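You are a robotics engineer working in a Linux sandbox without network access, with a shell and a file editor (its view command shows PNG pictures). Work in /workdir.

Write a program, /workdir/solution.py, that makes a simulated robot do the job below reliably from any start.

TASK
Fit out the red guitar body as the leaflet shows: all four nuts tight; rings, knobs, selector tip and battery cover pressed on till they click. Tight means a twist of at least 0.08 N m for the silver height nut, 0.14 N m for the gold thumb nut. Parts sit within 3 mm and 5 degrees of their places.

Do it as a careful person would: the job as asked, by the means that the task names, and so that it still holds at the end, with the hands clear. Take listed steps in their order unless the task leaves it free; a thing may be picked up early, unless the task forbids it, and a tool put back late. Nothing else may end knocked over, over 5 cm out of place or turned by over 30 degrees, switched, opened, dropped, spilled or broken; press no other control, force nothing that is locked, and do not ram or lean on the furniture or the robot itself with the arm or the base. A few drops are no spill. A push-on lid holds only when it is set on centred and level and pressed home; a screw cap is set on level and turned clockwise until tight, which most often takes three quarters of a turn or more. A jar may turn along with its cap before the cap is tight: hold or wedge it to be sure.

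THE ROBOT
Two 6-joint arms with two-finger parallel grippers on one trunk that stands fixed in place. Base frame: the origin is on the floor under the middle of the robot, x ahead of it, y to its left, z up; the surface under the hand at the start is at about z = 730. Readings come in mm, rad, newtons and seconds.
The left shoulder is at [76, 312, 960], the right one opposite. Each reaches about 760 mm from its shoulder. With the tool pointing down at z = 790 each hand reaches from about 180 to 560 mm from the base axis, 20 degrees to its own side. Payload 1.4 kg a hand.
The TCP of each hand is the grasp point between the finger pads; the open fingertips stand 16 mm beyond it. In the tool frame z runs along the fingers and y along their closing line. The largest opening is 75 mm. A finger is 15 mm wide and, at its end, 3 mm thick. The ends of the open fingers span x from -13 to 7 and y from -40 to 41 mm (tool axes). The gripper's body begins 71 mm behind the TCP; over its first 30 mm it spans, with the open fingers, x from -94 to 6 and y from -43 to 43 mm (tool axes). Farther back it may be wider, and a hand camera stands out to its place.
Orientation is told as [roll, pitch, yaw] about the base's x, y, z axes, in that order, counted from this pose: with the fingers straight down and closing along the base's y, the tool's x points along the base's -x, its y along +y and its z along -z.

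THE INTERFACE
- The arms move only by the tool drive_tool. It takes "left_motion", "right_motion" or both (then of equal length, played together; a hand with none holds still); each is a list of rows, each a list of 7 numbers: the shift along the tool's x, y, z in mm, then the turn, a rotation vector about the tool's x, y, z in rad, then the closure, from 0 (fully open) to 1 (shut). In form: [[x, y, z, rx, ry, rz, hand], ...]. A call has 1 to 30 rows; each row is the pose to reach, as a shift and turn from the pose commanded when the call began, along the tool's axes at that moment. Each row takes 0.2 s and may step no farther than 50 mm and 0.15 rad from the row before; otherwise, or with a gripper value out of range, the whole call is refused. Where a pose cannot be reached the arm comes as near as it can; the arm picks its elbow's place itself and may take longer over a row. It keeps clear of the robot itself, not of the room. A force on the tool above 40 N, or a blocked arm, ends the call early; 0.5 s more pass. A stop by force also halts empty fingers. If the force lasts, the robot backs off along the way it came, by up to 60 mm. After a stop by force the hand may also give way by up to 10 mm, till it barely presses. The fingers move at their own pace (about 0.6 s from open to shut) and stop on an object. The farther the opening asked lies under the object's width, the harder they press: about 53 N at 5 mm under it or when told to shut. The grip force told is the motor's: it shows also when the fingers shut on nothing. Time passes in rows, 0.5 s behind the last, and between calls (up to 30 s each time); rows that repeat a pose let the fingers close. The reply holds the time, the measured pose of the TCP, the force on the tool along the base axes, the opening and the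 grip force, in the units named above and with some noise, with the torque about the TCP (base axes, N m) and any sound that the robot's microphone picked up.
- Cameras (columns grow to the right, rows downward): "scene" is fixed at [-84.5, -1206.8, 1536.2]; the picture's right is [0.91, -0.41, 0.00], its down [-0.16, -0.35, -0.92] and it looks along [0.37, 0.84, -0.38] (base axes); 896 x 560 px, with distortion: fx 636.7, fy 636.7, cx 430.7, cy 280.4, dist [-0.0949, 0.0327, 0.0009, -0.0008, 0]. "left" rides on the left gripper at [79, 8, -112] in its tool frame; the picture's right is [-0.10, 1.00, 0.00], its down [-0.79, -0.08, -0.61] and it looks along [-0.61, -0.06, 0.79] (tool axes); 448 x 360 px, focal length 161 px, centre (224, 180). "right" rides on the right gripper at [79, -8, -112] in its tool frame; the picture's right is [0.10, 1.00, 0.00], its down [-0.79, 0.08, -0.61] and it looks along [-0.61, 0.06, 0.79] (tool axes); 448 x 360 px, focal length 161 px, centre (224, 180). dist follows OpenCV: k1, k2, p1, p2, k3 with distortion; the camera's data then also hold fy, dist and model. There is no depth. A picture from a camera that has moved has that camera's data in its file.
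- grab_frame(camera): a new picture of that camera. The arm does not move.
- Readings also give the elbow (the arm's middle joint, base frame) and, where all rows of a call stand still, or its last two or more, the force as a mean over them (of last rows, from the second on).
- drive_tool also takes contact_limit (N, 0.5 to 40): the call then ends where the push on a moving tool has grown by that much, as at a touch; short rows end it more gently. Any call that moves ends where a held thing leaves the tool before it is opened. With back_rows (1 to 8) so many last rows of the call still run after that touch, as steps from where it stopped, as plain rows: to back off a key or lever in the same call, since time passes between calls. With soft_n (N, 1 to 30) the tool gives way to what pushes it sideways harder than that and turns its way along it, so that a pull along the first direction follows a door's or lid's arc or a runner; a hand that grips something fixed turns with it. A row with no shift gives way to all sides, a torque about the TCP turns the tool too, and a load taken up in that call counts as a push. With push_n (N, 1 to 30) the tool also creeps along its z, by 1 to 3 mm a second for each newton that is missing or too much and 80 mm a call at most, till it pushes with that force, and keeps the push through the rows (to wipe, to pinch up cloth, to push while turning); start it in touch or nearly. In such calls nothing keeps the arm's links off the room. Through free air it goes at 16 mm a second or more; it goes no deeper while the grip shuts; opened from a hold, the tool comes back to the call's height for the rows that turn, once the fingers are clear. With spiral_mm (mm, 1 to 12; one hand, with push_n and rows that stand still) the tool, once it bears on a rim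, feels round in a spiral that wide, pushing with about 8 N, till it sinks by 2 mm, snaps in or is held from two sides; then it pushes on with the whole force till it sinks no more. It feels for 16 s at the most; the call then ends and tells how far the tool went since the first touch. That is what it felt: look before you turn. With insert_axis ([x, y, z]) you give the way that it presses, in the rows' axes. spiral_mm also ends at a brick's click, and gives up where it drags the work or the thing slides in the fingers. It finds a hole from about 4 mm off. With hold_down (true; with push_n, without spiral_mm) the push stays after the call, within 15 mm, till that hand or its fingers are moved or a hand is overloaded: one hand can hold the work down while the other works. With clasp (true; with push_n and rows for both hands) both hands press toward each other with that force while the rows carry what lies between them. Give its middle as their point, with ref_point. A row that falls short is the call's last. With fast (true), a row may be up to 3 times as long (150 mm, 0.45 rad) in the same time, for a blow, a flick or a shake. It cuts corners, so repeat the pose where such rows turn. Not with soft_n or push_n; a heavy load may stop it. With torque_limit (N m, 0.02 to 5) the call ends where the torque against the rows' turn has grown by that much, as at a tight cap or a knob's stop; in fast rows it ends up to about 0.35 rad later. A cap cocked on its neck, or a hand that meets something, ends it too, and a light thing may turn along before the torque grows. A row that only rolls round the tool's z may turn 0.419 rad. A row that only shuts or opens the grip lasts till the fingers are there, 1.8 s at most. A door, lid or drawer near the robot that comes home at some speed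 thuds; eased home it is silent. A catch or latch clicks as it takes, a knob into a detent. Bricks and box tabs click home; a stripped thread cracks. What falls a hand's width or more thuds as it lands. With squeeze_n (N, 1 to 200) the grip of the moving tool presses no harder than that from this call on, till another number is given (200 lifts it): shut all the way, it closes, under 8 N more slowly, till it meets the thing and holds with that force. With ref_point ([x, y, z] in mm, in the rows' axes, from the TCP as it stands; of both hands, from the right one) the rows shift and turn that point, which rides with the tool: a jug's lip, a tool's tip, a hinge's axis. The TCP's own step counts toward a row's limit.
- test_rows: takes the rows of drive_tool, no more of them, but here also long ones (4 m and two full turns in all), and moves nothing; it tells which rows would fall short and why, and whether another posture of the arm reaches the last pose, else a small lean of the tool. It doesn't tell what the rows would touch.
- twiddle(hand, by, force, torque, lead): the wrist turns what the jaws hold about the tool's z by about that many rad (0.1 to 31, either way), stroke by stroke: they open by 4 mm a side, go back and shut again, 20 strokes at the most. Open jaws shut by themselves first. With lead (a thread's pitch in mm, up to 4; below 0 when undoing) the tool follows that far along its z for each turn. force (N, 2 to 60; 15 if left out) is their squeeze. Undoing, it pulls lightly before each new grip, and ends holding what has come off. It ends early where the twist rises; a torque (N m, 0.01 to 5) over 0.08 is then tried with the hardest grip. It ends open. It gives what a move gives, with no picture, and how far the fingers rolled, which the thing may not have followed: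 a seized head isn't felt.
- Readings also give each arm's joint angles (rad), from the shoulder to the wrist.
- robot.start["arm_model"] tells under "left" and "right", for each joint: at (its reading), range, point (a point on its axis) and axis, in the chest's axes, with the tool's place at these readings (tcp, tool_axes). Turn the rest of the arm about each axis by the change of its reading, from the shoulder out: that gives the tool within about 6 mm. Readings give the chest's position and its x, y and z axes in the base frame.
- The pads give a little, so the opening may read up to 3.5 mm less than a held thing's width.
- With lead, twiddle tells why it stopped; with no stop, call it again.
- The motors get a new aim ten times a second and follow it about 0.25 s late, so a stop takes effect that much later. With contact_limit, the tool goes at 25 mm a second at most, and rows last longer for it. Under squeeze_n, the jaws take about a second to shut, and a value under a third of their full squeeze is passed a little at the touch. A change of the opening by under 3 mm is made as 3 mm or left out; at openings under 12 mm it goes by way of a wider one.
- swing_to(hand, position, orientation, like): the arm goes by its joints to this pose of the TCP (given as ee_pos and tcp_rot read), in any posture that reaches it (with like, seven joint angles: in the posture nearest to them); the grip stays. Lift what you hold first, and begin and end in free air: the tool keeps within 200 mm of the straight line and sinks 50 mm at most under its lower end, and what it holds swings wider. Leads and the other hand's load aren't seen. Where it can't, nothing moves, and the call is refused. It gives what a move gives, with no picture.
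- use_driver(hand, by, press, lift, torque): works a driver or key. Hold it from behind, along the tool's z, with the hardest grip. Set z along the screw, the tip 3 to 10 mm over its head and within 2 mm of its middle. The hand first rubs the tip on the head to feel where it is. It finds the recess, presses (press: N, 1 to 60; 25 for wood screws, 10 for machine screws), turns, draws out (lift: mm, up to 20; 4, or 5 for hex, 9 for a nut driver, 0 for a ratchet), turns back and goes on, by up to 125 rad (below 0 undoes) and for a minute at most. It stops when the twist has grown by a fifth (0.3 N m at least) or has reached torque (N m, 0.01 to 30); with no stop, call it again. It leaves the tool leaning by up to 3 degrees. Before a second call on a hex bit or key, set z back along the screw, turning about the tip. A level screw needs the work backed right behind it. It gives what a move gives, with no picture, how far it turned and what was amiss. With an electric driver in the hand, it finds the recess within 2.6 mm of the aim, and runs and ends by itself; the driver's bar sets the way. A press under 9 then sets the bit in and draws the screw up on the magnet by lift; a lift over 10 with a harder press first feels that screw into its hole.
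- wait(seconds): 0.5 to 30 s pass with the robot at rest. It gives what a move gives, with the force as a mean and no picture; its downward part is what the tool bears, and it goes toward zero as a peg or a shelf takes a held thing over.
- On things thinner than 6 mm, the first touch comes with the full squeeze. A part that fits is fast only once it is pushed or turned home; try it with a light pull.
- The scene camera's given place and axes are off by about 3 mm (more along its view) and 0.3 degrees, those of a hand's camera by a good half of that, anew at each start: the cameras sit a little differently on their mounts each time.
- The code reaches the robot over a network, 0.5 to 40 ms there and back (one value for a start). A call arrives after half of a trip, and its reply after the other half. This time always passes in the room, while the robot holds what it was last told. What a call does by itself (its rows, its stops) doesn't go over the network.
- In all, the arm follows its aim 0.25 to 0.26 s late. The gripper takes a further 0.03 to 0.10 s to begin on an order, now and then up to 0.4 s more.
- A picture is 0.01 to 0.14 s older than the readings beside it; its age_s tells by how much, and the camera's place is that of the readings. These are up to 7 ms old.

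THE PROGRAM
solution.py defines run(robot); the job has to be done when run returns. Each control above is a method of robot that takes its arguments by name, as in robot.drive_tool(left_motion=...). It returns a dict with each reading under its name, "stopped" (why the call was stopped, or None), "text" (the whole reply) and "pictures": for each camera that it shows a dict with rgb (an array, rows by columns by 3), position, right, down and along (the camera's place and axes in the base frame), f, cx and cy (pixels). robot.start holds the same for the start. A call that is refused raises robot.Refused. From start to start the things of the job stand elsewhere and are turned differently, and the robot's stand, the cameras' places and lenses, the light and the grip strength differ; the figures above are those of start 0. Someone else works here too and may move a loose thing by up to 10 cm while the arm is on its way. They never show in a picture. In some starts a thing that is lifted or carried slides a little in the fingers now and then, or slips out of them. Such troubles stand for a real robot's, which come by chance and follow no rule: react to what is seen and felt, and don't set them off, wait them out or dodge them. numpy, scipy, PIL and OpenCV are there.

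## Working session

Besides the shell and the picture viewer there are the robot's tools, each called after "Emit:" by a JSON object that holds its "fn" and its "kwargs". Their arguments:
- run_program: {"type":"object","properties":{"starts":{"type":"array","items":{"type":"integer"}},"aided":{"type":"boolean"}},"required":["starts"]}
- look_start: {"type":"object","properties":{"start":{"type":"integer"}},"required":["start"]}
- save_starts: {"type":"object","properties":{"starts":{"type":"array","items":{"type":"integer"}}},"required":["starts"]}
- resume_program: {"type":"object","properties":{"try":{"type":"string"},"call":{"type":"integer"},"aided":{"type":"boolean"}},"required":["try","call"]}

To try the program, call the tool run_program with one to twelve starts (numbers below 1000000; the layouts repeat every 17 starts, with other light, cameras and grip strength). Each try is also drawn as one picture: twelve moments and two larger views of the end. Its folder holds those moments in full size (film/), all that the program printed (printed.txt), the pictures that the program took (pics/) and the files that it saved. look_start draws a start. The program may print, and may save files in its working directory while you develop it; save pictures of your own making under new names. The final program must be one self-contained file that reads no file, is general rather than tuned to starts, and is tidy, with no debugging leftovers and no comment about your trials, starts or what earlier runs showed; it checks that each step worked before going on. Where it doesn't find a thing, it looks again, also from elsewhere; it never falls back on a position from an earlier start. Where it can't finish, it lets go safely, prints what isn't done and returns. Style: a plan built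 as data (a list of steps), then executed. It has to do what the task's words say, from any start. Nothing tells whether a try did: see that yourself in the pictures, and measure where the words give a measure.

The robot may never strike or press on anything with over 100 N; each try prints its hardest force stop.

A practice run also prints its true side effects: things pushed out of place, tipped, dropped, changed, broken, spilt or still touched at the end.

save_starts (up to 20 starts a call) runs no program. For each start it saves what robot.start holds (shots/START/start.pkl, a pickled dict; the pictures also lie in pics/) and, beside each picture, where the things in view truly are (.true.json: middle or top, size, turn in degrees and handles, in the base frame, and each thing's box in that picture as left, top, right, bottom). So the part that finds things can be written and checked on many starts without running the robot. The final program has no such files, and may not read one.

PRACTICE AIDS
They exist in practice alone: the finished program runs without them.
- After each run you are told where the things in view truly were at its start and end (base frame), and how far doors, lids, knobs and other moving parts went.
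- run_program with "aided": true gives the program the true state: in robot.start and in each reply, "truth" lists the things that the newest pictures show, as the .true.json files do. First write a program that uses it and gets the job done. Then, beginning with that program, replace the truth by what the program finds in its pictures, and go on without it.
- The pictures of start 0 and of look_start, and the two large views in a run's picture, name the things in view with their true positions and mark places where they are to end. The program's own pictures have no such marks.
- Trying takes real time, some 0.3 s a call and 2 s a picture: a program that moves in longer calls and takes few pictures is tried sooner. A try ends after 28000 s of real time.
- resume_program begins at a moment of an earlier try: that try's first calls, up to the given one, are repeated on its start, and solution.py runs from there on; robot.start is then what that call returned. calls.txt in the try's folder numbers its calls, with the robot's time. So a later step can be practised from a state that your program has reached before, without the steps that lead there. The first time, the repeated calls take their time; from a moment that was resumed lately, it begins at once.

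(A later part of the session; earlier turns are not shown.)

```bash
cd /workdir && cat dev/45_hand.py dev/50_body.py
```

```text
# ---------------------------------------------------------------- driving a hand

SAFE_Z = 56.0  # over the body's top face, nothing of the job stands this high
PARKED = np.array([-0.75, 0.05, 1.75, 1.35, 1.57, 0.0])
SHAKE = np.array([1, 1, -1, 1, 1, 1])  # the joints swing so that they move the tool little
MILD = np.repeat([1.15, -1.05, 0.92, -0.8], 2)  # a shake's rows, in shares of the joints' friction
THOROUGH = np.repeat([1.35, -1.24, 1.13, -1.02, 0.91, -0.8], 2)
MOST_STRAIN = np.array([0.21, 0.125])  # how far (rad) the shoulder and the wrist can be strained before they stall
HAND_CORNERS = np.array([[x, y, z] for x, z in ((7, 16), (-6, 16), (-94, -71), (100, -100)) for y in (-40, 40)], float)


class Trouble(Exception):
    """A step did not go as it should."""


class Hand:
    """One arm with its gripper and camera. Poses are the true ones, in the guitar body's frame."""

    def __init__(self, robot, side):
        self.robot, self.side = robot, side
        self.geometry = Geometry(robot.start, side)
        self.chain = self.geometry.chain
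        self.opening, self.load = FULL_OPENING, None
        self.hold = self.grasp = None  # the load's pose in the tool's frame: as last seen, and as it was taken
        self.clicks, self.ground = 0, None
        self.bias = np.eye(4)  # what the last picture added to the pose that the geometry gives
        self.take(robot.start)
        self.aim, self.trim, self.backlash = self.q, np.zeros(6), 0.0

    def take(self, reply):
        self.reply = reply
        self.q = self.chain.inverse(read_pose(reply, self.side))
        self.width = reply[self.side + "_width"]
        self.listen(reply)

    def listen(self, reply):
        heard = str(reply.get("heard"))
        self.clicks += ("snap" in heard or "click" in heard) - ("pop" in heard)
        note(tag="text", text=extra(reply.get("text", "")))

    @property
    def lag(self):
        """How far each joint trails its command; for the first, to which side its play is taken up."""
        return np.r_[self.backlash, (self.aim - self.q)[1:]]

    @property
    def lead(self):
        """What has to be added to the joints' commands so that they rest where they should."""
        return self.trim - DROOP * self.chain.gravity(self.q) / STIFFNESS

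    @property
    def pose(self):
        return self.bias @ self.geometry.tool(self.q, self.lag)

    @property
    def shoulder(self):
        return apply(inv(self.geometry.body), self.chain.shoulder)

    def joints(self, goal):
        """The joint angles for a pose; at the end of the arm's reach the tool leans a little to get there."""
        axis = unit(cross(goal[:3, 3] - self.shoulder, Z))
        for lean in np.arange(0, 0.3, 0.005):
            q = self.geometry.joints(inv(self.bias) @ nudge(goal, np.r_[0, 0, 0, lean * axis]))
            if q[2] > 0.49 and self.chain.room(q) > -0.1:
                return np.clip(q, self.chain.low + 0.035, self.chain.high - 0.035)
        raise Trouble("a pose was out of reach")

    def play(self, path, **options):
        """Run through these joint angles, one a row. False if the robot stopped on the way."""
        closure = 1 - self.opening / FULL_OPENING
        for i in range(0, len(path), 24):
            back = inv(self.chain.forward(self.aim))
            steps = [back @ self.chain.forward(q) for q in path[i:i + 24]]
            rows = [[*T[:3, 3].tolist(), *rotvec(T[:3, :3]).tolist(), closure] for T in steps]
            self.take(self.robot.drive_tool(**{self.side + "_motion": rows}, **options))
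            self.aim = path[i + len(rows) - 1]
            self.backlash = np.interp(self.aim[0] - self.q[0], [-0.005, -0.003, 0.003, 0.005], [-0.006, 0, 0, 0.006])
            if self.reply["stopped"] or "out of reach" in self.reply["text"]:
                self.relax()
                return False
        return True

    def relax(self):
        """Command the pose that the hand is in, so that it presses on nothing."""
        self.aim, side = self.q, self.side
        with contextlib.suppress(self.robot.Refused):
            self.take(self.robot.swing_to(hand=side, position=self.reply[side + "_ee_pos"],
                                          orientation=self.reply[side + "_tcp_rot"],
                                          like=self.reply[side + "_joint angles"]))

    def grip(self, opening, **options):
        self.opening = float(np.clip(opening, 0, FULL_OPENING))
        return self.play([self.aim], **options)

    def paced(self, path, step=40.0, turn=0.11):
        """Commands that lead along a path of joint angles in spite of the friction, with a gentle start and end."""
        path = np.array([self.q, *path])
        poses = [self.chain.forward(q) for q in path]
        moves = np.array([twist_to(a, b) for a, b in zip(poses, poses[1:])])
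        cost = np.maximum(np.linalg.norm(moves[:, :3], axis=1) / step, np.linalg.norm(moves[:, 3:], axis=1) / turn)
        done = np.r_[0, np.cumsum(cost + 1e-6)]
        n = int(np.ceil(done[-1])) + 1
        share = np.cumsum(np.minimum(np.minimum(np.arange(n) + 0.5, n - 0.5 - np.arange(n)), 1))
        rows = np.array([np.interp(np.r_[0, share] / share[-1] * done[-1], done, column) for column in path.T]).T
        return [q + self.lead + self.chain.friction(q) * np.clip(move / 0.01, -1, 1)
                for q, move in zip(rows[1:], np.diff(rows, axis=0))]

    def line(self, start, goal, n=6):
        twist = twist_to(start, goal)
        return [self.joints(nudge(start, twist * t)) for t in np.linspace(0, 1, n + 1)[1:]]

    def lowest(self, T):
        points = HAND_CORNERS if self.load is None else np.vstack([HAND_CORNERS, apply(self.hold, self.load.kind.corners)])
        return apply(T, points)[:, 2].min()

    def headroom(self, T, floor=SAFE_Z):
        """How far the hand at this pose stays over a floor and over the things that stand fixed on the bench."""
        above = self.ground.clearance(self.geometry, T[None], self.opening)[1, 0] if self.ground else np.inf
        return min(self.lowest(T) - floor, above)

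    def travel(self, goal, rest=2):
        """Go through free air, high over the work; the goal is a pose or joint angles."""
        far = goal.ndim == 1 or np.linalg.norm(twist_to(self.pose, goal) * [1, 1, 0, 60, 60, 60]) > 30
        if far:
            self.bias = np.eye(4)
        end, path = goal if goal.ndim == 1 else self.joints(goal), []
        for q in np.linspace(self.q, end, 13 * far):
            T = self.geometry.tool(q)
            with contextlib.suppress(Trouble):
                path.append(q if self.headroom(T) > 0 else self.joints(raised(T, -self.headroom(T))))
        if not self.play(self.in_rows(self.paced(path + [end]) + [end + self.lead] * rest)):
            raise Trouble("the arm was stopped on its way")
        if far and rest:
            self.relax()

    def rise(self, height):
        self.glide(raised(self.pose, height), shake=(), step=8)

    def glide(self, goal, force=None, shake=MILD, step=5.0):
        """Go straight to a pose, leading each joint by its friction, and shake the joints to rest on it; gives the miss."""
        start = self.pose
        way = twist_to(start, goal)
        n = int(max(np.linalg.norm(way[:3]) / step, np.linalg.norm(way[3:]) / 0.06)) + 1
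        line = np.array([self.q, *self.line(start, goal, n)])
        friction = self.chain.friction(line[-1])
        path = list(line[1:] + friction * np.clip(np.diff(line, axis=0) * n / 0.002, -1, 1))
        path += [line[-1] + share * SHAKE * friction for share in (*shake, 0)] if len(shake) else path[-1:] * 2
        if not self.play(self.in_rows(np.array(path) + self.lead + (0 if force is None else self.strain(force)))):
            raise Trouble("the hand was stopped")
        return twist_to(goal, self.pose)

    def settle(self, goal, within=0.8):
        """Come to rest on a pose in free air, learning what the joints fall short by."""
        for slack in (1, 1.15, 1.3, 1.5, 2):
            miss = self.glide(goal, shake=THOROUGH, step=10)
            limit = 0.5 * self.chain.friction(self.q)
            self.trim = np.clip(self.trim + 0.2 * (self.joints(goal) - self.q), -limit, limit)
            if np.linalg.norm(miss[:3] * [1, 1, 0.4]) < slack * within:
                break

    def come_down(self, goal, height, within):
        """Go down to a pose from over it, anew if the hand misses it; gives the miss."""
        for attempt in range(4):
            if attempt or np.linalg.norm(twist_to(goal, self.pose) * [1, 1, 0, 40, 40, 40]) > 2 * within:
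                self.settle(raised(goal, height), within)
            miss = self.glide(goal)[:3]
            if np.linalg.norm(miss) > within + 0.5:
                miss = self.glide(goal, shake=1.15 * MILD)[:3]
            if np.linalg.norm(miss) < within + 1.5:
                break
        return miss

    def rates(self):
        """How the TCP moves with each joint."""
        return self.geometry.body[:3, :3].T @ self.chain.jacobian(self.q)[:3]

    def dip(self, depth):
        """Go down (or up) a little by the shoulder alone, which alone keeps its line in spite of the friction."""
        turn, aim = -depth / self.rates()[2, 1], self.aim.copy()
        aim[1] = (self.q + self.lead + np.sign(turn) * self.chain.friction(self.q))[1]
        if not self.play([aim + share * turn * np.eye(6)[1] for share in np.linspace(0, 1, int(abs(depth) / 2.5) + 2)]):
            raise Trouble("the hand was stopped")

    def over(self, goal, height):
        """The pose from which a dip by this height ends on the goal."""
        way = self.rates()[:, 1]
        return frame(goal[:3, 3] + way * height / way[2], goal[:3, :3])

    def circle(self, start, centre, turn, force=0.0):
        """Turn the tool about the upright line through the centre; gives the twist that it is left with."""
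        n = int(abs(turn) / 0.11) + 1
        line = np.array([self.joints(about(centre, t) @ start) for t in np.linspace(0, turn, n + 1)])
        friction = np.array([self.chain.friction(q) for q in line])
        path = line + friction * np.clip(np.gradient(line, axis=0) * n / abs(turn) / 0.04, -1, 1) + self.lead
        if force:
            path += [self.strain(-force * Z, apply(inv(start), centre), q) for q in line]
        if not self.play(self.in_rows([*path, path[-1]])):
            raise Trouble("the hand was stopped in a turn")
        return self.reply[self.side + "_wrist_torque"][2]

    def wiggle(self, force=2.0, size=3.0, rows=12):
        """Push down with the shoulder and the elbow, and stir the wrist so that the load slides into a hole."""
        strain, friction = self.strain(-force * Z), self.chain.friction(self.q)
        aim = self.q + self.lead + strain + friction * np.sign(strain) * [0, 1, 0, 0, 0, 0]
        turns = np.arange(rows) * np.pi / 2.5
        stir = size * np.sin(np.linspace(0.5, np.pi, rows))[:, None] ** 0.5 * 0.8 * friction
        stir *= np.c_[np.zeros((rows, 3)), np.cos(turns), np.sin(turns), 0.7 * np.cos(1.6 * turns)]
        self.play(self.in_rows(aim + stir))

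    def strain(self, force, point=None, q=None):
        """How far each joint's command has to lead so that a point of the tool pushes with this force."""
        q = self.q if q is None else q
        point = point if point is not None else np.zeros(3) if self.load is None else self.hold[:3, 3]
        jacobian = self.chain.jacobian(q, apply(self.chain.forward(q), point))[:3]
        return jacobian.T @ (self.geometry.body[:3, :3] @ force) / (1000 * STIFFNESS)

    def pushing(self, force, point):
        """The strain for a downward push, which leans toward the forearm as far as the weak wrist needs it."""
        straight, aside = self.strain(-force * Z, point), np.array([self.strain(way, point) for way in (X, Y)])
        excess = straight[3:5] - np.clip(straight[3:5], -MOST_STRAIN[1], MOST_STRAIN[1])
        strain = straight - np.linalg.solve(aside[:, 3:5].T, excess) @ aside
        return strain * min(1, MOST_STRAIN[0] / np.abs(strain[:3]).max())

    def press(self, most, point=None):
        """Push down harder and harder, up to this force or till there is a click, and ease off."""
        rest, last, clicks = self.q + self.lead, self.pushing(2, point), self.clicks
        for force in np.arange(14, most + 1, 6):
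            strain = self.pushing(force, point)
            if not self.play(self.in_rows([*(rest + np.linspace(last, strain, 5)[1:]), rest + strain, rest + strain])):
                say(f"    press {force} stopped {last_stop()}")
                return
            last = strain
            say(f"    press {force} {reading(self)} strain {strain * 100}")
            if self.clicks > clicks:
                break
        self.play(self.in_rows(rest + np.linspace(last, self.pushing(2, point), 6)[1:]))
        say(f"    eased {reading(self)}")

    def in_rows(self, path):
        """The path, with steps that are too long for a row cut up."""
        rows, last = [], self.aim
        for q in path:
            move = twist_to(self.chain.forward(last), self.chain.forward(q))
            n = int(max(np.linalg.norm(move[:3]) / 42, np.linalg.norm(move[3:]) / 0.13)) + 1
            rows += list(np.linspace(last, q, n + 1)[1:])
            last = q
        return rows

    def look(self):
        reply = self.robot.grab_frame(camera=self.side)
        picture = reply["pictures"][self.side]
        self.listen(reply)
        self.bias = np.eye(4)
        T = self.pose
        pieces = hand_pieces(self.width) + ([(self.load.kind.shape, self.hold)] if self.load else [])
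        view = View(picture, T @ self.geometry.mount, [(shape, T @ local) for shape, local in pieces])
        view.tool = T
        note(tag="view", view=view)
        return view

    def align(self, view, marks):
        """Put the hand and its picture into the frame of marks that were seen at this pose."""
        self.bias = inv(marks)
        view.move(self.bias)

    def gaze(self, target, distance, tilt, turn=0.0, lean=0.0):
        """The tool pose from which the camera sees the target clear of the fingers."""
        out = target - self.shoulder
        R = rot(np.arctan2(out[1], out[0]) * Z) @ rot(lean * X) @ rot(-tilt * Y) @ rot(turn * Z) @ DOWN
        return frame(target - R @ (self.geometry.mount[:3, 3] + distance * unit(np.array([-0.17, 0, 1]))), R)

    def reachable_gaze(self, target, distance, tilt=0.0, turn=0.0, lean=0.0, floor=SAFE_Z):
        """The gaze nearest to the one asked that the arm can take, or None."""
        for more in (0, 0.15, -0.15, 0.3, -0.3, 0.45, 0.6, 0.75, 0.9):
            for farther in (0, 25, 50, 80):
                T = self.gaze(target, distance + farther, tilt + more, turn, lean)
                if self.chain.room(self.geometry.rough_joints(T)) > 0.08 and self.headroom(T, floor) > 0:
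                    return T
        return None


# ---------------------------------------------------------------- finding the guitar body


def spot_body(view):
    """The pose of the red body's outline in a picture, in the frame of the camera's pose."""
    cell, half = 4.0, 52
    rgb = view.pixels
    red = np.where((rgb[..., 0] > 1.7 * rgb[..., 1:].max(2)) & (rgb[..., 0] > 45), 1, -1).astype(np.float32)
    xs, ys = np.meshgrid(np.arange(50, 1000, cell), np.arange(-550, 550, cell))
    ground = np.stack([xs, ys, np.full_like(xs, BODY_Z)], -1)
    plan = sample(red, view.project(ground)[0]) * view.shows(ground.reshape(-1, 3)).reshape(xs.shape)
    best = (0, None)
    for yaw in np.arange(72) * np.pi / 36:
        outline = (OUTLINE @ rot(yaw * Z)[:2, :2].T / cell + half).round().astype(np.int32)
        stencil = cv2.polylines(np.zeros((2 * half + 1,) * 2, np.float32), [outline], True, -1, 9)
        match = cv2.matchTemplate(plan.astype(np.float32), cv2.fillPoly(stencil, [outline], 1), cv2.TM_CCORR)
        _, score, _, (i, j) = cv2.minMaxLoc(match)
        if score / np.abs(stencil).sum() > best[0]:
            best = (score / np.abs(stencil).sum(), frame(ground[j + half, i + half], rot(yaw * Z)))
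    return best[1] if best[0] > 0.3 else None


def learn_from(hand, view, marks, screens=FIXTURES, on_body=False):
    """Fit the board's marks or the body's to a picture, and let the arm learn from it.

    Gives the marks' pose, or None if they were not made out.
    """
    geometry = hand.geometry
    expected = geometry.marks(on_body)

    def fitted(stride, reaches, n=1):
        cov = geometry.doubt(hand.q, hand.lag, on_body=on_body) + spread([stride, stride, 0], [0, 0, stride / 300])
        steps = set(stride * np.arange(-n, n + 1))
        shifts = itertools.product(steps, steps, {-stride, 0, stride})
        starts = [frame([x, y, 0], rot(turn / 170 * Z)) @ expected for x, y, turn in shifts]
        return max((fit([view], marks, T, cov, reaches, expected, screens) for T in starts), key=lambda r: r.found)

    result = fitted(0 if geometry.lessons else 12, (8, 6, 4, 3, 2) if geometry.lessons < 10 else (5, 3, 2))
    if geometry.lessons and result.score < 0.5 and result.amount > 60:
        wider = fitted(7, (5, 3, 2), 2)
        say(f"    wider {result.score:.2f} {wider.score:.2f} {wider.pose[:3, 3]}")
        if wider.score > result.score + 0.2:
            result = wider
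            geometry.loosen(4, 2)
    note(tag="marks", score=result.score, amount=result.amount, pose=inv(expected) @ result.pose, play=on_body)
    if result.score < 0.5 or result.amount < (20 if geometry.lessons else 90):
        return None
    geometry.learn(hand.q, hand.lag, view.pose, result, on_body)
    change = hand.pose @ inv(view.tool)
    view.move(change)
    return change @ result.pose


def find_body(hand, marks):
    """Look for the body from one place after another, until its pockets are made out."""
    geometry = hand.geometry
    for x, y, distance in ((510, 0, 330), (510, 0, 260), (500, 150, 330), (500, -150, 330), (400, 0, 380), (620, 0, 380)):
        geometry.reset(frame([0, 0, BODY_Z]))
        goal = hand.reachable_gaze(np.array([x, y, 0.0]), distance, 0.3)
        if goal is None:
            continue
        hand.travel(goal, 4)
        view = hand.look()
        view.move(geometry.body)
        body = spot_body(view)
        if body is not None:
            geometry.reset(body)
            hand.travel(hand.reachable_gaze(np.array([-20.0, 0, 0]), 240, 0.3), 4)
            if learn_from(hand, hand.look(), marks) is not None:
                return
    raise Trouble("the guitar body was not found")
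```

```bash
cd /workdir && cat dev/55_plan.py
```

```text
# ---------------------------------------------------------------- planning grasps

PEGS = [(-180, 10), (-145, -120), (2, -97), (88, -114)]
STANDS = [(247, -45, 16, 0), (322, -50, 8, 0)]  # x, y, radius, top
STOPS = [(330, 0), (350, 120), (350, -120), (400, 230), (400, -230), (430, 340), (430, -340)]  # in the base frame
NEAREST = 295.0  # nothing is set down nearer to the robot than this
EASY_REACH = 560.0  # so far from a shoulder, a part can be taken however it is turned
MOVE_COST = 5.0
HOPELESS = 18.0  # a grasp that costs more is not tried
LEAST_ROOM = 4.5  # how far each finger has to stand off a part before it closes
GRAZE = 1.5  # how far a grasp may eat into the margins if there is no better one
NUT_ROOM = 6.0  # how far each finger stands off a nut between strokes


class Ground:
    """The height of whatever the hand must keep off, as a map, and the tool poses that have failed."""

    CELL, CORNER, SIZE = 1.5, np.array([-690.0, -480.0]), (920, 560)

    def __init__(self, parts, failed=()):
        self.failed = failed
        self.map = np.full(self.SIZE[::-1], TABLE_Z - BODY_Z, np.float32)
        self.add(BOARD, BOARD_Z - BODY_Z)
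        self.add(OUTLINE, 0)
        for body in (body for hollow in HOLLOWS for body in hollow.solids):
            self.add(body.corners[:, :2], body.corners[:, 2].min(), np.minimum)
        self.add_parts(part for part in parts if part.fitted)
        self.bearing = cv2.erode(self.map, np.ones((3, 3), np.uint8))
        self.add_parts(part for part in parts if not part.fitted)
        for a, b in zip(OUTLINE, np.roll(OUTLINE, -1, 0)):
            self.add(np.vstack([circle(2.5, *a, 8), circle(2.5, *b, 8)]), 0)
        for body in POSTS.solids:
            self.add(body.corners[:, :2], body.corners[:, 2].max())
        for x, y, r, top in [(x, y, 8, -12) for x, y in PEGS] + STANDS:
            self.add(circle(r, x, y), top)
        for y in range(LEAFLET_Y - 10, 300, 5):
            self.add(rectangle(2 * LEAFLET_X, 200, 0, y + 100), (y - LEAFLET_Y) * LEAFLET_SLOPE)
        self.maps = np.array([cv2.dilate(self.map, cv2.getStructuringElement(cv2.MORPH_ELLIPSE, (n, n))) + margin
                              for n, margin in ((5, 1.5), (3, 0.8), (13, 4.0), (7, 0.8))])

    def cells(self, xy):
        return np.clip(((xy - self.CORNER) / self.CELL).round(), 0, np.subtract(self.SIZE, 1)).astype(np.int32)

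    def add(self, points, top, merge=np.maximum):
        cells = cv2.convexHull(self.cells(points))[:, 0]
        (i, j), (k, m) = cells.min(0), cells.max(0) + 1
        window = self.map[j:m, i:k]
        inside = cv2.fillPoly(np.zeros(window.shape, np.uint8), [cells - [i, j]], 1) > 0
        window[inside] = merge(window[inside], top)

    def add_parts(self, parts):
        for part in parts:
            for body in part.kind.shape.solids:
                points = apply(part.pose, body.corners)
                self.add(points[:, :2], points[:, 2].max())

    def height(self, xy):
        cells = self.cells(xy)
        return self.map[cells[..., 1], cells[..., 0]]

    def floor(self, xy):
        """The height that surely bears a thing at these places."""
        cells = self.cells(xy)
        return self.bearing[cells[..., 1], cells[..., 0]]

    def clearance(self, geometry, poses, width):
        """How far each pose of a hand that is open so wide stays above everything: with scant and with ample margins."""
        points = hand_at(width, geometry.mount[1, 3]) @ poses[:, :3, :3].transpose(0, 2, 1) + poses[:, None, :3, 3]
        i, j = self.cells(points[..., :2]).transpose(2, 0, 1)
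        return np.array([(points[..., 2] - self.maps[HAND_TIP + ample, j, i]).min(1) for ample in (0, 2)])

    def opening(self, geometry, tool, width):
        """The widest useful opening round a part for which there is room."""
        widths = np.minimum(width + 2 * np.linspace(LEAST_ROOM, 9, 4), FULL_OPENING)
        above = np.minimum(self.clearance(geometry, np.array([tool] * len(widths)), widths)[0], 0)
        return widths[np.minimum.accumulate(above) >= above[0] - 0.3].max()

    def ways(self, points, shoulders):
        """For each cell, how far a thing with these points about its middle has to be slid to get to a shoulder."""
        n = int(np.abs(points[:, :2]).max() / self.CELL) + 1
        outline = cv2.convexHull((points[:, :2] / self.CELL + n).round().astype(np.int32))
        stencil = cv2.fillPoly(np.zeros((2 * n + 1,) * 2, np.uint8), [outline], 1)
        free = cv2.dilate(self.map, cv2.erode(stencil, None)) < points[:, 2].min() + 2
        xy = np.stack(np.meshgrid(*map(np.arange, self.SIZE)), -1) * self.CELL + self.CORNER
        way = np.minimum(np.min([np.linalg.norm(xy - shoulder[:2], axis=2) for shoulder in shoulders], 0), EASY_REACH)
        reached = way < EASY_REACH
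        for _ in range(600):
            way += self.CELL * ~reached
            reached |= cv2.dilate((reached & free).view(np.uint8), None) > 0
        return way

    def rests(self, kind, body, ups):
        """Poses with one of these axes up in which a part could be set down on the board, clear of all and near the robot."""
        room = cv2.distanceTransform((self.map == BOARD_Z - BODY_Z).astype(np.uint8), cv2.DIST_L2, 3) * self.CELL
        xy = np.stack(np.meshgrid(*[np.arange(0, n, 4) for n in self.SIZE]), -1).reshape(-1, 2) * self.CELL + self.CORNER
        ahead = apply(body, at_height(xy, 0))[:, :2]
        worth = np.where(ahead[:, 0] > NEAREST, 4 * np.minimum(room[::4, ::4].ravel(), kind.radius + 30), -np.inf)
        for i in {(worth - np.linalg.norm(ahead - anchor, axis=1)).argmax() for anchor in STOPS}:
            for up in ups:
                for yaw in np.arange(0, 2 / kind.turns, 1 / 8) * np.pi if up[2] else np.arange(8) * np.pi / 4:
                    pose = resting(kind, rot(yaw * Z) @ turn_onto(up, Z), np.r_[xy[i], BOARD_Z - BODY_Z])
                    cells = self.cells(apply(pose, kind.shape.edges[:, :3])[:, :2])
                    if room[cells[:, 1], cells[:, 0]].min() > 6:
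                        yield pose


def pose_costs(hand, ground, poses, width, drop=0.0, graze=GRAZE, spare=0.06, room=LEAST_ROOM, cant_limit=0.6):
    """What speaks against each tool pose (inf if it can't be taken), and how much higher it has to stay."""
    shape, T = poses.shape[:-2], poses.reshape(-1, 4, 4)
    width = np.broadcast_to(width, shape).ravel()
    cost, lift = np.full(len(T), np.inf), np.zeros(len(T))
    cant, tilt = np.abs(T[:, 2, 1]), np.arccos(np.clip(-T[:, 2, 2], -1, 1))
    i = np.flatnonzero((cant < cant_limit) & (tilt < 1.25))
    q = np.array([hand.geometry.rough_joints(frame(z * Z) @ T[i]) for z in (0, 30)])
    slack = hand.chain.room(q).min(0)
    i, elbow, slack = i[slack > spare], q[0, slack > spare, 2], slack[slack > spare]
    openings = (width[i], np.minimum(width[i] + 2 * room, FULL_OPENING))
    scant, ample = np.min([ground.clearance(hand.geometry, T[i], w) for w in openings], 0)
    lift[i] = np.clip(-scant, 0, drop)
    short = np.maximum(-scant - drop, 0)
    total = 0.06 / np.minimum(slack, 0.3) + 1.5 * tilt[i] ** 2 + 6 * cant[i] ** 2 + 0.3 * lift[i] + 1.5 * short
    total += 5 * np.maximum(short - GRAZE, 0)
    total += 0.3 / (elbow - 0.3) ** 2  # a straight arm is hard to steer finely
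    total += 0.3 / (1 + np.maximum(scant, 0)) + 0.4 * np.clip(-ample - lift[i], 0, 4)
    for F in ground.failed:
        turned = (1 - np.abs(T[i, :3, 1] @ F[:3, 1])) / 0.1 + (1 - T[i, :3, 2] @ F[:3, 2]) / 0.03
        total += 4 * np.exp(-((T[i, :3, 3] - F[:3, 3]) ** 2).sum(1) / 20 ** 2 - turned)
    cost[i] = np.where(short <= graze, total, np.inf)
    return cost.reshape(shape), lift.reshape(shape)


def squared(kind, pose):
    """The same pose, but a round part is spun so that its y lies level."""
    if not kind.round or abs(pose[2, 2]) > 0.9999:
        return pose
    y = unit(cross(Z, pose[:3, 2]))
    return frame(pose[:3, 3], np.c_[cross(y, pose[:3, 2]), y, pose[:3, 2]])


def grasp_costs(hands, ground, kind, pose, **limits):
    """The cost of each hand's each grasp of a part at this pose, and the tool's pose for it."""
    g = kind.grasps
    T = (squared(kind, pose) @ kind.alike)[:, None] @ g.poses
    cost = np.array([pose_costs(hand, ground, T, g.width, **limits)[0] for hand in hands])
    return cost.min(1), T[cost.argmin(1), np.arange(len(g.cost))]


@dataclass
class Move:
    """One pick and place: the hand, the tool's pose at the part, the width of the hold, and where the part goes."""
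    hand: "Hand"
    tool: np.ndarray
    width: float
    target: np.ndarray
    final: bool


def plan_move(hands, ground, part, step, goal, taker=None, move_cost=MOVE_COST):
    """The first move of the cheapest way to bring a part to its goal, with stops on the board if need be."""
    kind, g = part.kind, part.kind.grasps
    take, tools = grasp_costs(hands, ground, kind, part.pose, graze=2 * GRAZE)
    take = np.where(take < HOPELESS, take + g.cost, np.inf) + [[0 if taker in (None, hand) else 2] for hand in hands]
    leaning = np.arccos(np.clip(np.abs(g.poses[:, 2, 2]) if kind.two_sided else -g.poses[:, 2, 2], -1, 1))
    there = grasp_costs(hands, ground, kind, goal, drop=step.drop, graze=0.2)[0]
    onward = np.where(g.final, 1.5 * there + g.cost + (18 if step.clicks else 9) * leaning ** 2, np.inf)
    ways = [(take + onward + (0 if part.upright else np.inf), None)]
    stops = []
    if np.isfinite(take.min()) and ways[0][0].min() > move_cost + 3:
        for pose in ground.rests(kind, hands[0].geometry.body, kind.rests):
            cost = grasp_costs(hands, ground, kind, pose)[0]
            aslant = np.min([cost[:, like] + 0.4 * abs(slant) for slant, like in kind.toppled.items()], 0)
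            stops.append((pose, cost + g.cost, aslant if pose[2, 2] > 0.9 else cost + 3))
        between = np.full_like(onward, np.inf)
        for _ in range(4 if stops else 0):
            totals = np.array([put + (again + (np.minimum(onward, between) if pose[2, 2] > 0.9 else between)).min()
                               for pose, again, put in stops]) + move_cost
            between = totals.min(0)
            ways.append((take + between, totals.argmin(0)))
    cost, which = min(ways, key=lambda way: way[0].min())
    say(f"    plan {cost.min():.1f} take {take.min():.1f} onward {onward.min():.1f} stops {len(stops)}")
    if not np.isfinite(cost.min()):
        return None
    h, j = np.unravel_index(cost.argmin(), cost.shape)
    return Move(hands[h], tools[h, j], g.width[j], goal if which is None else stops[which[h, j]][0], which is None)


def plan_stroke(hands, ground, nut):
    """The hand, the tool's first pose and the angle of the best stroke that turns a nut clockwise."""
    g, best = nut.kind.grasps, (np.inf, None)
    tools = (nut.seat @ nut.kind.alike[:ROUND])[::-1, None] @ g.poses
    for hand in hands:
        worst = cost = pose_costs(hand, ground, tools, g.width, graze=0.2, spare=0.08, room=NUT_ROOM)[0]
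        for steps in range(1, ROUND // 2 + 1):
            worst = np.maximum(worst, np.roll(cost, -steps, 0))
            total = worst + 1.5 * g.cost + 12 / steps
            if total.min() < best[0]:
                best = (total.min(), (hand, tools[np.unravel_index(total.argmin(), total.shape)], 2 * np.pi * steps / ROUND))
    return best[1]


def top_of(part, side=np.zeros(3)):
    """A point on a part's top face, as near to its middle (shifted to this side) as may be."""
    points, normals = apply(part.pose, part.kind.skin), unit(part.kind.facing) @ part.pose[2, :3]
    points = points[normals > normals.max() - 0.1]
    points = points[part.kind.shape.gap(apply(inv(part.pose), points + 6 * Z)) > 3]
    far = np.linalg.norm((points - part.place - side)[:, :2], axis=1)
    first = points[(far - 0.5 * points[:, 2]).argmin()]
    return points[np.linalg.norm(points - first, axis=1) < 6].mean(0)


def plan_touch(hands, ground, point, shift=np.zeros(3)):
    """The cost, the hand and the tool's pose with which shut fingers best touch a point and follow it by a shift."""
    best, tips = (np.inf, None, None), np.array([[-7.5, 0, 16], [0, 0, 16], [7, 0, 16]])
    way = np.array([frame(shift * share + Z) for share in np.linspace(0, 1, 5 if shift.any() else 1)])

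    def costs(hand, tools, graze):
        return pose_costs(hand, ground, way[:, None] @ tools, 0.0, graze=graze, spare=0.01, room=0, cant_limit=0.9)[0].max(0)

    for hand in hands:
        tools = frame(R=DOWN)[None]
        for size, n in ((2.0, 3000), (0.25, 400), (0.1, 300), (0.04, 200)):
            tools = tools[np.arange(n) % len(tools)]
            R = Rotation.from_rotvec(RANDOM.normal(size=(n, 3)) * size * (np.arange(n) >= 10)[:, None]).as_matrix() @ tools[:, :3, :3]
            tip = tips[(R[:, 2] @ tips.T + [0.5, 0, 0.5]).argmin(1)]
            tools[:, :3, :3], tools[:, :3, 3] = R, point - (R @ tip[..., None])[..., 0]
            tools = tools[np.argsort(costs(hand, tools, 40))[:10]]
        cost = costs(hand, tools, 2 * GRAZE)
        best = min(best, (cost.min(), hand, tools[cost.argmin()]), key=lambda entry: entry[0])
    return best


def plan_slide(hands, ground, part):
    """The shift, the hand and the tool's pose with which to slide a part that can't be taken where it lies; or None."""
    skin, heights = apply(part.pose, part.kind.skin), cv2.erode(ground.map, np.ones((3, 3), np.uint8))
    way_left, options, best = ground.ways(skin - part.place * [1, 1, 0], [hand.shoulder for hand in hands]), [], (np.inf, None)
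    for length, heading in itertools.product((6, 11, 20, 40, 70, 150), np.arange(12) * np.pi / 6):
        shift = length * rot(heading * Z) @ X
        swept, end = skin + np.linspace(0, 1, 12)[1:, None, None] * shift, part.place + shift
        brink = min((end[:2] - TABLE.min(0)).min(), (TABLE.max(0) - end[:2]).min())
        if brink > 12 and (heights[tuple(ground.cells(swept[..., :2]).T[::-1])].T < swept[..., 2] + 2).all():
            take = (grasp_costs(hands, ground, part.kind, frame(shift) @ part.pose)[0] + part.kind.grasps.cost).min()
            options.append((min(take, 10 + way_left[tuple(ground.cells(end[:2])[::-1])] / 15) + length / 60 + 40 / brink, shift))
    for cost, shift in sorted(options, key=lambda option: option[0]):
        for side in (0 * X, part.kind.radius * unit(shift)):
            if cost < best[0]:
                effort, hand, tool = plan_touch(hands, ground, top_of(part, side), shift)
                best = min(best, (cost + effort + 2 * side.any(), (shift, hand, tool)), key=lambda entry: entry[0])
    return best[1]
```

```bash
cd /workdir && cat dev/60_see.py dev/80_job.py
```

```text
# ---------------------------------------------------------------- recognising and locating the parts

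NET_WIDTHS = (20, 32, 40, 40)
NET_DOWN, NET_UP = (1, 2, 2, 1), (0, 1, 1)  # the residual layers at each level


def recognise(rgb):
    """Label a picture at half its size with a small U-shaped convolutional net.

    The channels are the chance of each kind of part, that of any part, and how far up
    its own axis (0 to 1) the part's visible surface is.
    """
    stream = io.BytesIO(zlib.decompress(base64.b85decode("".join(NET_WEIGHTS.split()))))

    def layer(x, n, size=1):
        scale, bias = np.frombuffer(stream.read(4 * n), "<f2").reshape(2, n).astype(np.float32)
        weights = np.frombuffer(stream.read(size * size * x.shape[2] * n), np.int8).reshape(size, size, -1, n) * scale
        padded = np.pad(x, [(size // 2,) * 2] * 2 + [(0, 0)])
        return bias + sum(padded[i:i + len(x), j:j + x.shape[1]] @ weights[i, j] for i, j in np.ndindex(size, size))

    def residual(x, times):
        for _ in range(times):
            x = x + np.maximum(layer(x, x.shape[2], 3), 0)
        return x

    x = np.sqrt(np.pad(rgb, [(0, -n % 16) for n in rgb.shape[:2]] + [(0, 0)], "edge") / np.float32(255)) * 4 - 2.4
    levels = []
    for n, times in zip(NET_WIDTHS, NET_DOWN):
        x = np.concatenate([x[i::2, j::2] for i, j in np.ndindex(2, 2)], 2)
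        x = residual(np.maximum(layer(x, n, 1 if levels else 3), 0), times)
        levels.append(x)
    for skip, times in zip(levels[-2::-1], NET_UP):
        x = residual(skip + layer(x, skip.shape[2]).repeat(2, 0).repeat(2, 1), times)
    x = layer(x, len(KINDS) + 2)[:rgb.shape[0] // 2, :rgb.shape[1] // 2]
    odds = np.exp(x[..., :-1] - x[..., :-1].max(2, keepdims=True))
    chance = odds[..., 1:] / odds.sum(2, keepdims=True)
    return np.dstack([chance, chance.sum(2), x[..., -1]])


class Chart:
    """How strongly each kind of part has been seen on each spot of the bench; near and new pictures count most."""

    CELL = 4.0

    def __init__(self, ground, body):
        axes = [np.arange(a, a + n * ground.CELL, self.CELL) for a, n in zip(ground.CORNER, ground.SIZE)]
        self.xy = np.stack(np.meshgrid(*axes), -1)
        self.height = ground.height(self.xy)
        on_table = ((self.xy > TABLE.min(0)) & (self.xy < TABLE.max(0))).all(2)
        self.bench = on_table & (self.height < 1) & (self.xy @ body[0, :2] + body[0, 3] > TRUNK_CORNER[0] + 50)
        self.seen = np.zeros((*self.height.shape, len(KINDS)), np.float32)
        self.weight = np.zeros(self.height.shape, np.float32)

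    def add(self, view, screens):
        points = np.dstack([self.xy, self.height + 7])
        distance = np.linalg.norm(points - view.eye, axis=2)
        ok = self.bench & (distance < np.minimum(480, 2.8 * (view.eye[2] - self.height)))
        ok[ok] = view.shows(points[ok], 4, screens)
        weight = (200 / distance[ok]) ** 4
        self.weight[ok] = np.minimum(self.weight[ok], 0.6) + weight
        i, j = np.clip(view.project(points[ok])[0] / 2, 0, view.size / 2 - 1).astype(int).T
        self.seen[ok] += (weight / self.weight[ok])[:, None] * (view.labels[j, i, :len(KINDS)] - self.seen[ok])

    def forget(self, kind, place, radius):
        near = np.linalg.norm(self.xy - place[:2], axis=2) < radius
        self.seen[near, KINDS.index(kind)], self.weight[near] = 0, np.minimum(self.weight[near], 0.1)

    def expect(self, part):
        """Enter a part that has just been set down."""
        near = np.linalg.norm(self.xy - part.place[:2], axis=2) < np.sqrt(part.kind.area / np.pi)
        self.seen[near], self.weight[near] = np.eye(len(KINDS))[KINDS.index(part.kind)], 0.6

    def spots(self, kind, taken, n):
        """The n likeliest places of this kind, away from those that are taken."""
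        sigma = 0.5 * kind.radius + 3
        mass = cv2.GaussianBlur(self.seen[..., KINDS.index(kind)], (0, 0), sigma / self.CELL)
        mass *= 2 * np.pi * (sigma ** 2 + 0.25 * kind.radius ** 2) / kind.area
        found = []
        for i in range(len(taken) + n):
            peak = np.unravel_index(mass.argmax(), mass.shape)
            spot = taken[i][:2] if i < len(taken) else self.xy[peak]
            if i >= len(taken) and mass[peak] > 0.1:
                found.append(np.r_[spot, self.height[peak]])
            mass[np.linalg.norm(self.xy - spot, axis=2) < kind.radius + 14] = 0
        return found


class Likeness:
    """How well a part at given poses matches some pictures: their labels (up to 1) and their edges (as much again)."""

    def __init__(self, kind, views, place):
        self.kind, self.looks = kind, []
        z = kind.skin[:, 2]
        self.level = (z - kind.bottom) / (kind.top - kind.bottom) if kind.gold is None else z > kind.gold
        for view in views:
            labels = view.labels
            own, other = labels[..., KINDS.index(kind)], labels[..., -2] - labels[..., KINDS.index(kind)]
            uv = np.stack(np.meshgrid(*[np.arange(0.5, n, 2) for n in view.size]), -1)
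            middle, depth = view.project(place)
            near = np.linalg.norm(uv - middle, axis=2) < (1.5 * kind.radius + 30) * view.f / depth
            rays, clear = view.rays(uv[near]), np.zeros(own.shape, np.float32)
            beyond = view.eye + rays * ((place[2] + 1 - view.eye[2]) / np.minimum(rays[:, 2], -0.05))[:, None]
            clear[near] = view.shows(beyond, 0, FIXTURES[:1], kind.shape)
            gain = 2 * own + other - 1
            cue = (own * (not kind.two_sided), labels[..., -1]) if kind.gold is None else ((own + other) * clear, view.gold)
            labels = np.dstack([np.where(clear > 0, gain, 0.6 * np.maximum(gain, 0)), *cue, clear])
            self.looks.append((view, labels, np.linalg.norm(view.eye - place) ** -2))

    def __call__(self, R, p, blur=None):
        total = sum(weight * (self.filling(view, labels, R, p) + (self.edges(view, labels, R, p, blur) if blur else 0))
                    for view, labels, weight in self.looks)
        return total / sum(weight for _, _, weight in self.looks)

    def of(self, pose):
        return self(pose[None, :3, :3], pose[None, :3, 3], 0.5)[0]

    def filling(self, view, labels, R, p):
        kind = self.kind
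        points = kind.skin @ R.transpose(0, 2, 1) + p[:, None]
        area = np.maximum((unit(view.eye - p)[:, None] @ R)[:, 0] @ kind.facing.T, 0) / kind.area
        uv = view.project(points)[0]
        gain, trust, level, _ = sample(labels, uv / 2 - 0.25).transpose(2, 0, 1)
        area *= in_sight(view, points, uv)
        return (area * (gain - 1.2 * trust * np.abs(level - self.level))).sum(1)

    def edges(self, view, labels, R, p, blur):
        eye = ((view.eye - p)[:, None] @ R)[:, 0]
        e = self.kind.shape.edges
        seen = self.kind.edge_sights[(unit(eye) @ SIGHTS.T).argmax(1)]
        sight = unit(eye[:, None] - e[:, :3])
        f1, f2 = (sight * e[:, 6:9]).sum(-1), (sight * e[:, 9:12]).sum(-1)
        seen = seen & np.where(e[:, 12] > 0, f1 * f2 < 0, np.maximum(f1, f2) > 0.12)
        i, j = np.nonzero(seen)
        points = (R[i] @ e[j, :3, None])[..., 0] + p[i]
        uv = view.project(points)[0]
        along = view.project(points + 0.1 * (R[i] @ e[j, 3:6, None])[..., 0])[0] - uv
        weight = e[j, 13] * np.linalg.norm(along, axis=1) * in_sight(view, points, uv)
        weight *= sample_list(labels, uv / 2 - 0.25)[:, 3]
        xx, xy, yy = sample_list(view.slopes(blur), uv).T
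        dx, dy = unit(along).T
        step = np.maximum(xx * dy * dy - 2 * xy * dx * dy + yy * dx * dx - 0.5 * (xx * dx * dx + 2 * xy * dx * dy + yy * dy * dy), 0)
        found = np.sqrt(step)
        usual = self.kind.edge_length * view.f / np.linalg.norm(view.eye - p, axis=1) * 0.1
        return 2 * np.bincount(i, weight * (found - 0.3), len(R)) / usual


def gilding(kind, view, pose):
    """The share of a part's visible surface that has the colour of gold."""
    points = apply(pose, kind.skin)
    area = np.maximum(kind.facing @ (unit(view.eye - pose[:3, 3]) @ pose[:3, :3]), 0) * view.shows(points)
    return area @ sample_list(view.gold, view.project(points)[0] / 2 - 0.25)[:, 0] / (area.sum() + 1e-3)


def sample_list(image, uv):
    padded = np.pad(uv, [(0, -len(uv) % 256), (0, 0)])
    return sample(image, padded.reshape(-1, 256, 2)).reshape(len(padded), -1)[:len(uv)] if len(uv) else np.zeros((0, image.shape[2]))


def in_sight(view, points, uv):
    """Which of these points lie in the picture and not behind the board's edge."""
    share = np.clip((BOARD_Z - BODY_Z - points[..., 2:]) / (view.eye[2] - points[..., 2:]), 0, 1)
    crossing = points[..., :2] + share * (view.eye[:2] - points[..., :2])
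    behind = (share[..., 0] > 0.005) & ((crossing > BOARD.min(0)) & (crossing < BOARD.max(0))).all(-1)
    return ((uv > 0) & (uv < view.size)).all(-1) & ~behind


def evolve(value, R, p, shift, turn, blurs, size=60, along=False):
    """A random search for the pose of the highest value, from these poses, in ever smaller steps.

    shift and turn are the first steps' sizes along each axis, or their directions if along is set.
    """
    for i, blur in enumerate(blurs):
        best = np.argsort(-value(R, p, blur))[np.arange(size) % 5]
        step = RANDOM.normal(size=(size, 6)) * 0.72 ** i * (np.arange(size) >= 5)[:, None]
        step = step[:, [0, 0, 0, 3, 3, 3]] if along else step
        R, p = Rotation.from_rotvec(step[:, 3:] * turn).as_matrix() @ R[best], p[best] + step[:, :3] * shift
    values = value(R, p, blurs[-1])
    return frame(p[values.argmax()], R[values.argmax()])


def locate(kind, views, ground, spot, leaning=True):
    """The pose of a part near a spot that the pictures show best: flat, or leaning on something."""
    likeness = Likeness(kind, views, spot)
    feet = np.vstack([kind.corners, kind.skin[::3]])

    def gaps(R, p):
        points = feet @ R.transpose(0, 2, 1) + p[:, None]
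        return points[..., 2] - ground.floor(points[..., :2])

    def standing(R, p, blur):
        p[:, 2] -= gaps(R, p).min(1)
        return likeness(R, p, blur)

    def free(R, p, blur):
        gap = gaps(R, p)
        return likeness(R, p, blur) - 0.04 * np.maximum(gap.min(1), 0) + 0.4 * np.minimum(gap + 0.5, 0).mean(1)

    def rated(pose, unlikely=0.0):
        R, p = pose[None, :3, :3], pose[None, :3, 3]
        gap = gaps(R, p)[0]
        borne = apply(pose, feet[gap < max(gap.min(), 0) + 1.5])[:, :2].astype(np.float32)
        tipping = -cv2.pointPolygonTest(cv2.convexHull(borne), pose[:2, 3].tolist(), True)
        return free(R, p, 0.5)[0] - np.clip(0.03 * (tipping - 1), 0, 0.25) - unlikely, pose

    found = []
    for up in (up for up in kind.lies if up[2] >= 0 or not kind.plain):
        for quarter in range(1 if kind.round and abs(up[2]) == 1 else 2 if kind.turns == 2 else 4):
            R = np.array([rot(yaw * Z) @ turn_onto(up, Z) for yaw in (quarter + np.arange(200) / 200) * np.pi / 2])
            p = spot + RANDOM.normal(size=(len(R), 3)) * (5 + 0.1 * kind.radius)
            found.append(rated(evolve(standing, R, p, 3.0, 0.25 * Z, (None, None, None, 1.2, 1.2, 0.5, 0.5, 0.5))))
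    flat = sorted(found, key=lambda entry: -entry[0])
    for (_, pose), toward in itertools.product(flat[:2 * leaning], (X, Y, -X, -Y)):
        slant = RANDOM.uniform(0.3, 1.0, (300, 1)) ** (1 + kind.radius / 25)
        R = Rotation.from_rotvec(slant * (toward + RANDOM.normal(size=(300, 3)) * 0.3)).as_matrix() @ pose[:3, :3]
        pose = evolve(free, R, pose[:3, 3] + RANDOM.normal(size=(300, 3)) * 3, 2.0, 3.5 / kind.radius, (None, None, 1.2, 1.2, 1.2))
        pose = fit(views, kind.shape, pose, spread([2, 2, 1.2], 0.15), (3, 2, 2)).pose
        if min(angle(pose[:3, :3] @ up, Z) for up in kind.lies) * kind.radius > 2.5:
            found.append(rated(pose, 0.06))
    pose = max(found, key=lambda entry: entry[0])[1]
    if kind.turns > 1:
        return pose
    return max((pose, pose @ frame(R=rot(np.pi * Z))), key=lambda T: fit(views, kind.shape, T, spread(1, 0.015), (3, 2)).found)


# ---------------------------------------------------------------- the job


@dataclass(eq=False)
class Step:
    """One part of the leaflet, and how it goes on."""
    number: int  # of the leaflet's picture
    kind: Kind
    seat: tuple  # the part's middle when it is home
    entry: float  # how far over its seat, or its first thread, it meets the rim
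    drop: float = 0.0  # how far over its seat it may be let go
    thread: float = 0.0  # how far it is screwed down
    twist: float = 0.0  # and with how many N m at least
    clicks: float = 0.0  # the most force (N) with which it is pressed till it clicks
    on: Kind = None  # the fitted part that it goes onto and is lined up with
    covers: str = None  # the pocket that it hides

    def goal(self, base=None):
        """Where the part goes in; on a base, it follows that one's play."""
        pose = frame(np.add(self.seat, self.thread * Z))
        return pose if base is None else base.pose @ inv(base.seat) @ pose


PLAN = [
    Step(2, HEIGHT_NUT, (BRIDGE_X, BRIDGE_Y, 6), 14.5, drop=2, thread=5, twist=0.08),
    Step(2, HEIGHT_NUT, (BRIDGE_X, -BRIDGE_Y, 6), 14.5, drop=2, thread=5, twist=0.08),
    Step(2, TAILPIECE, (TAIL_X, 0, 9), 22.5, drop=6),
    Step(3, BRIDGE, (BRIDGE_X, 0, 15), 11.5, drop=4),
    Step(3, THUMB_NUT, (TAIL_X, TAIL_Y, 22), 3.2, thread=6, twist=0.14),
    Step(3, THUMB_NUT, (TAIL_X, -TAIL_Y, 22), 3.2, thread=6, twist=0.14),
    Step(4, SILVER_PICKUP, (PICKUP_X[0], 0, -1), 14, drop=6, covers="silver pickup"),
    Step(4, BLACK_PICKUP, (PICKUP_X[1], 0, -1), 14, drop=6, covers="black pickup"),
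    Step(5, RING, (PICKUP_X[0], 0, 4), 11.6, clicks=32, on=SILVER_PICKUP),
    Step(5, RING, (PICKUP_X[1], 0, 4), 11.6, clicks=32, on=BLACK_PICKUP),
    Step(6, BATTERY, (*BATTERY_AT, -14), 22.5, drop=16),
    Step(6, SELECTOR, (*SELECTOR_AT, 5), 16, drop=5, covers="selector"),
    Step(6, PLATE, (*PLATE_AT, 2), 14.5, drop=5, covers="plate"),
    Step(7, COVER, (BATTERY_AT[0] + 0.3, BATTERY_AT[1] + 0.7, 5), 4, clicks=26, covers="battery"),
    Step(7, TIP, (*SELECTOR_AT, 23.5), 11.5, clicks=26, on=SELECTOR),
    Step(7, KNOB, (PLATE_AT[0] + SHAFT_X, PLATE_AT[1], 15), 12, clicks=32, on=PLATE),
    Step(7, KNOB, (PLATE_AT[0] - SHAFT_X, PLATE_AT[1], 15), 12, clicks=32, on=PLATE),
]
TRIES = 8


def do_step(bench, step):
    """Carry one step out, with new tries after troubles."""
    part = None
    for tries_left in reversed(range(TRIES)):
        try:
            if part not in bench.parts or not part.fitted:
                part = bench.place(step)
            bench.make_sure(part, step)
            if step.thread:
                bench.tighten(part, step)
            bench.loosen(0.5, 1.0)
            return
        except Trouble as trouble:
            say(f"  TROUBLE {trouble} | {last_stop()}")
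            with contextlib.suppress(Trouble):
                bench.recover()
            if not tries_left:
                raise Trouble(f"at step {step.number} of the leaflet, {trouble}") from trouble


def run(robot):
    bench, left = Bench(robot), list(PLAN)
    try:
        bench.start_up()
        say(known_parts(bench))
        while left:
            do_step(bench, left[0])
            del left[0]
    except Trouble as trouble:
        print(f"Stopped: {trouble}.")
    for hand in sorted(bench.hands, key=lambda hand: hand is not bench.busy):
        with contextlib.suppress(Trouble):
            hand.travel(PARKED)
    print("Not done: " + ", ".join(step.kind.name for step in left) if left else "The guitar is fitted out.")
```

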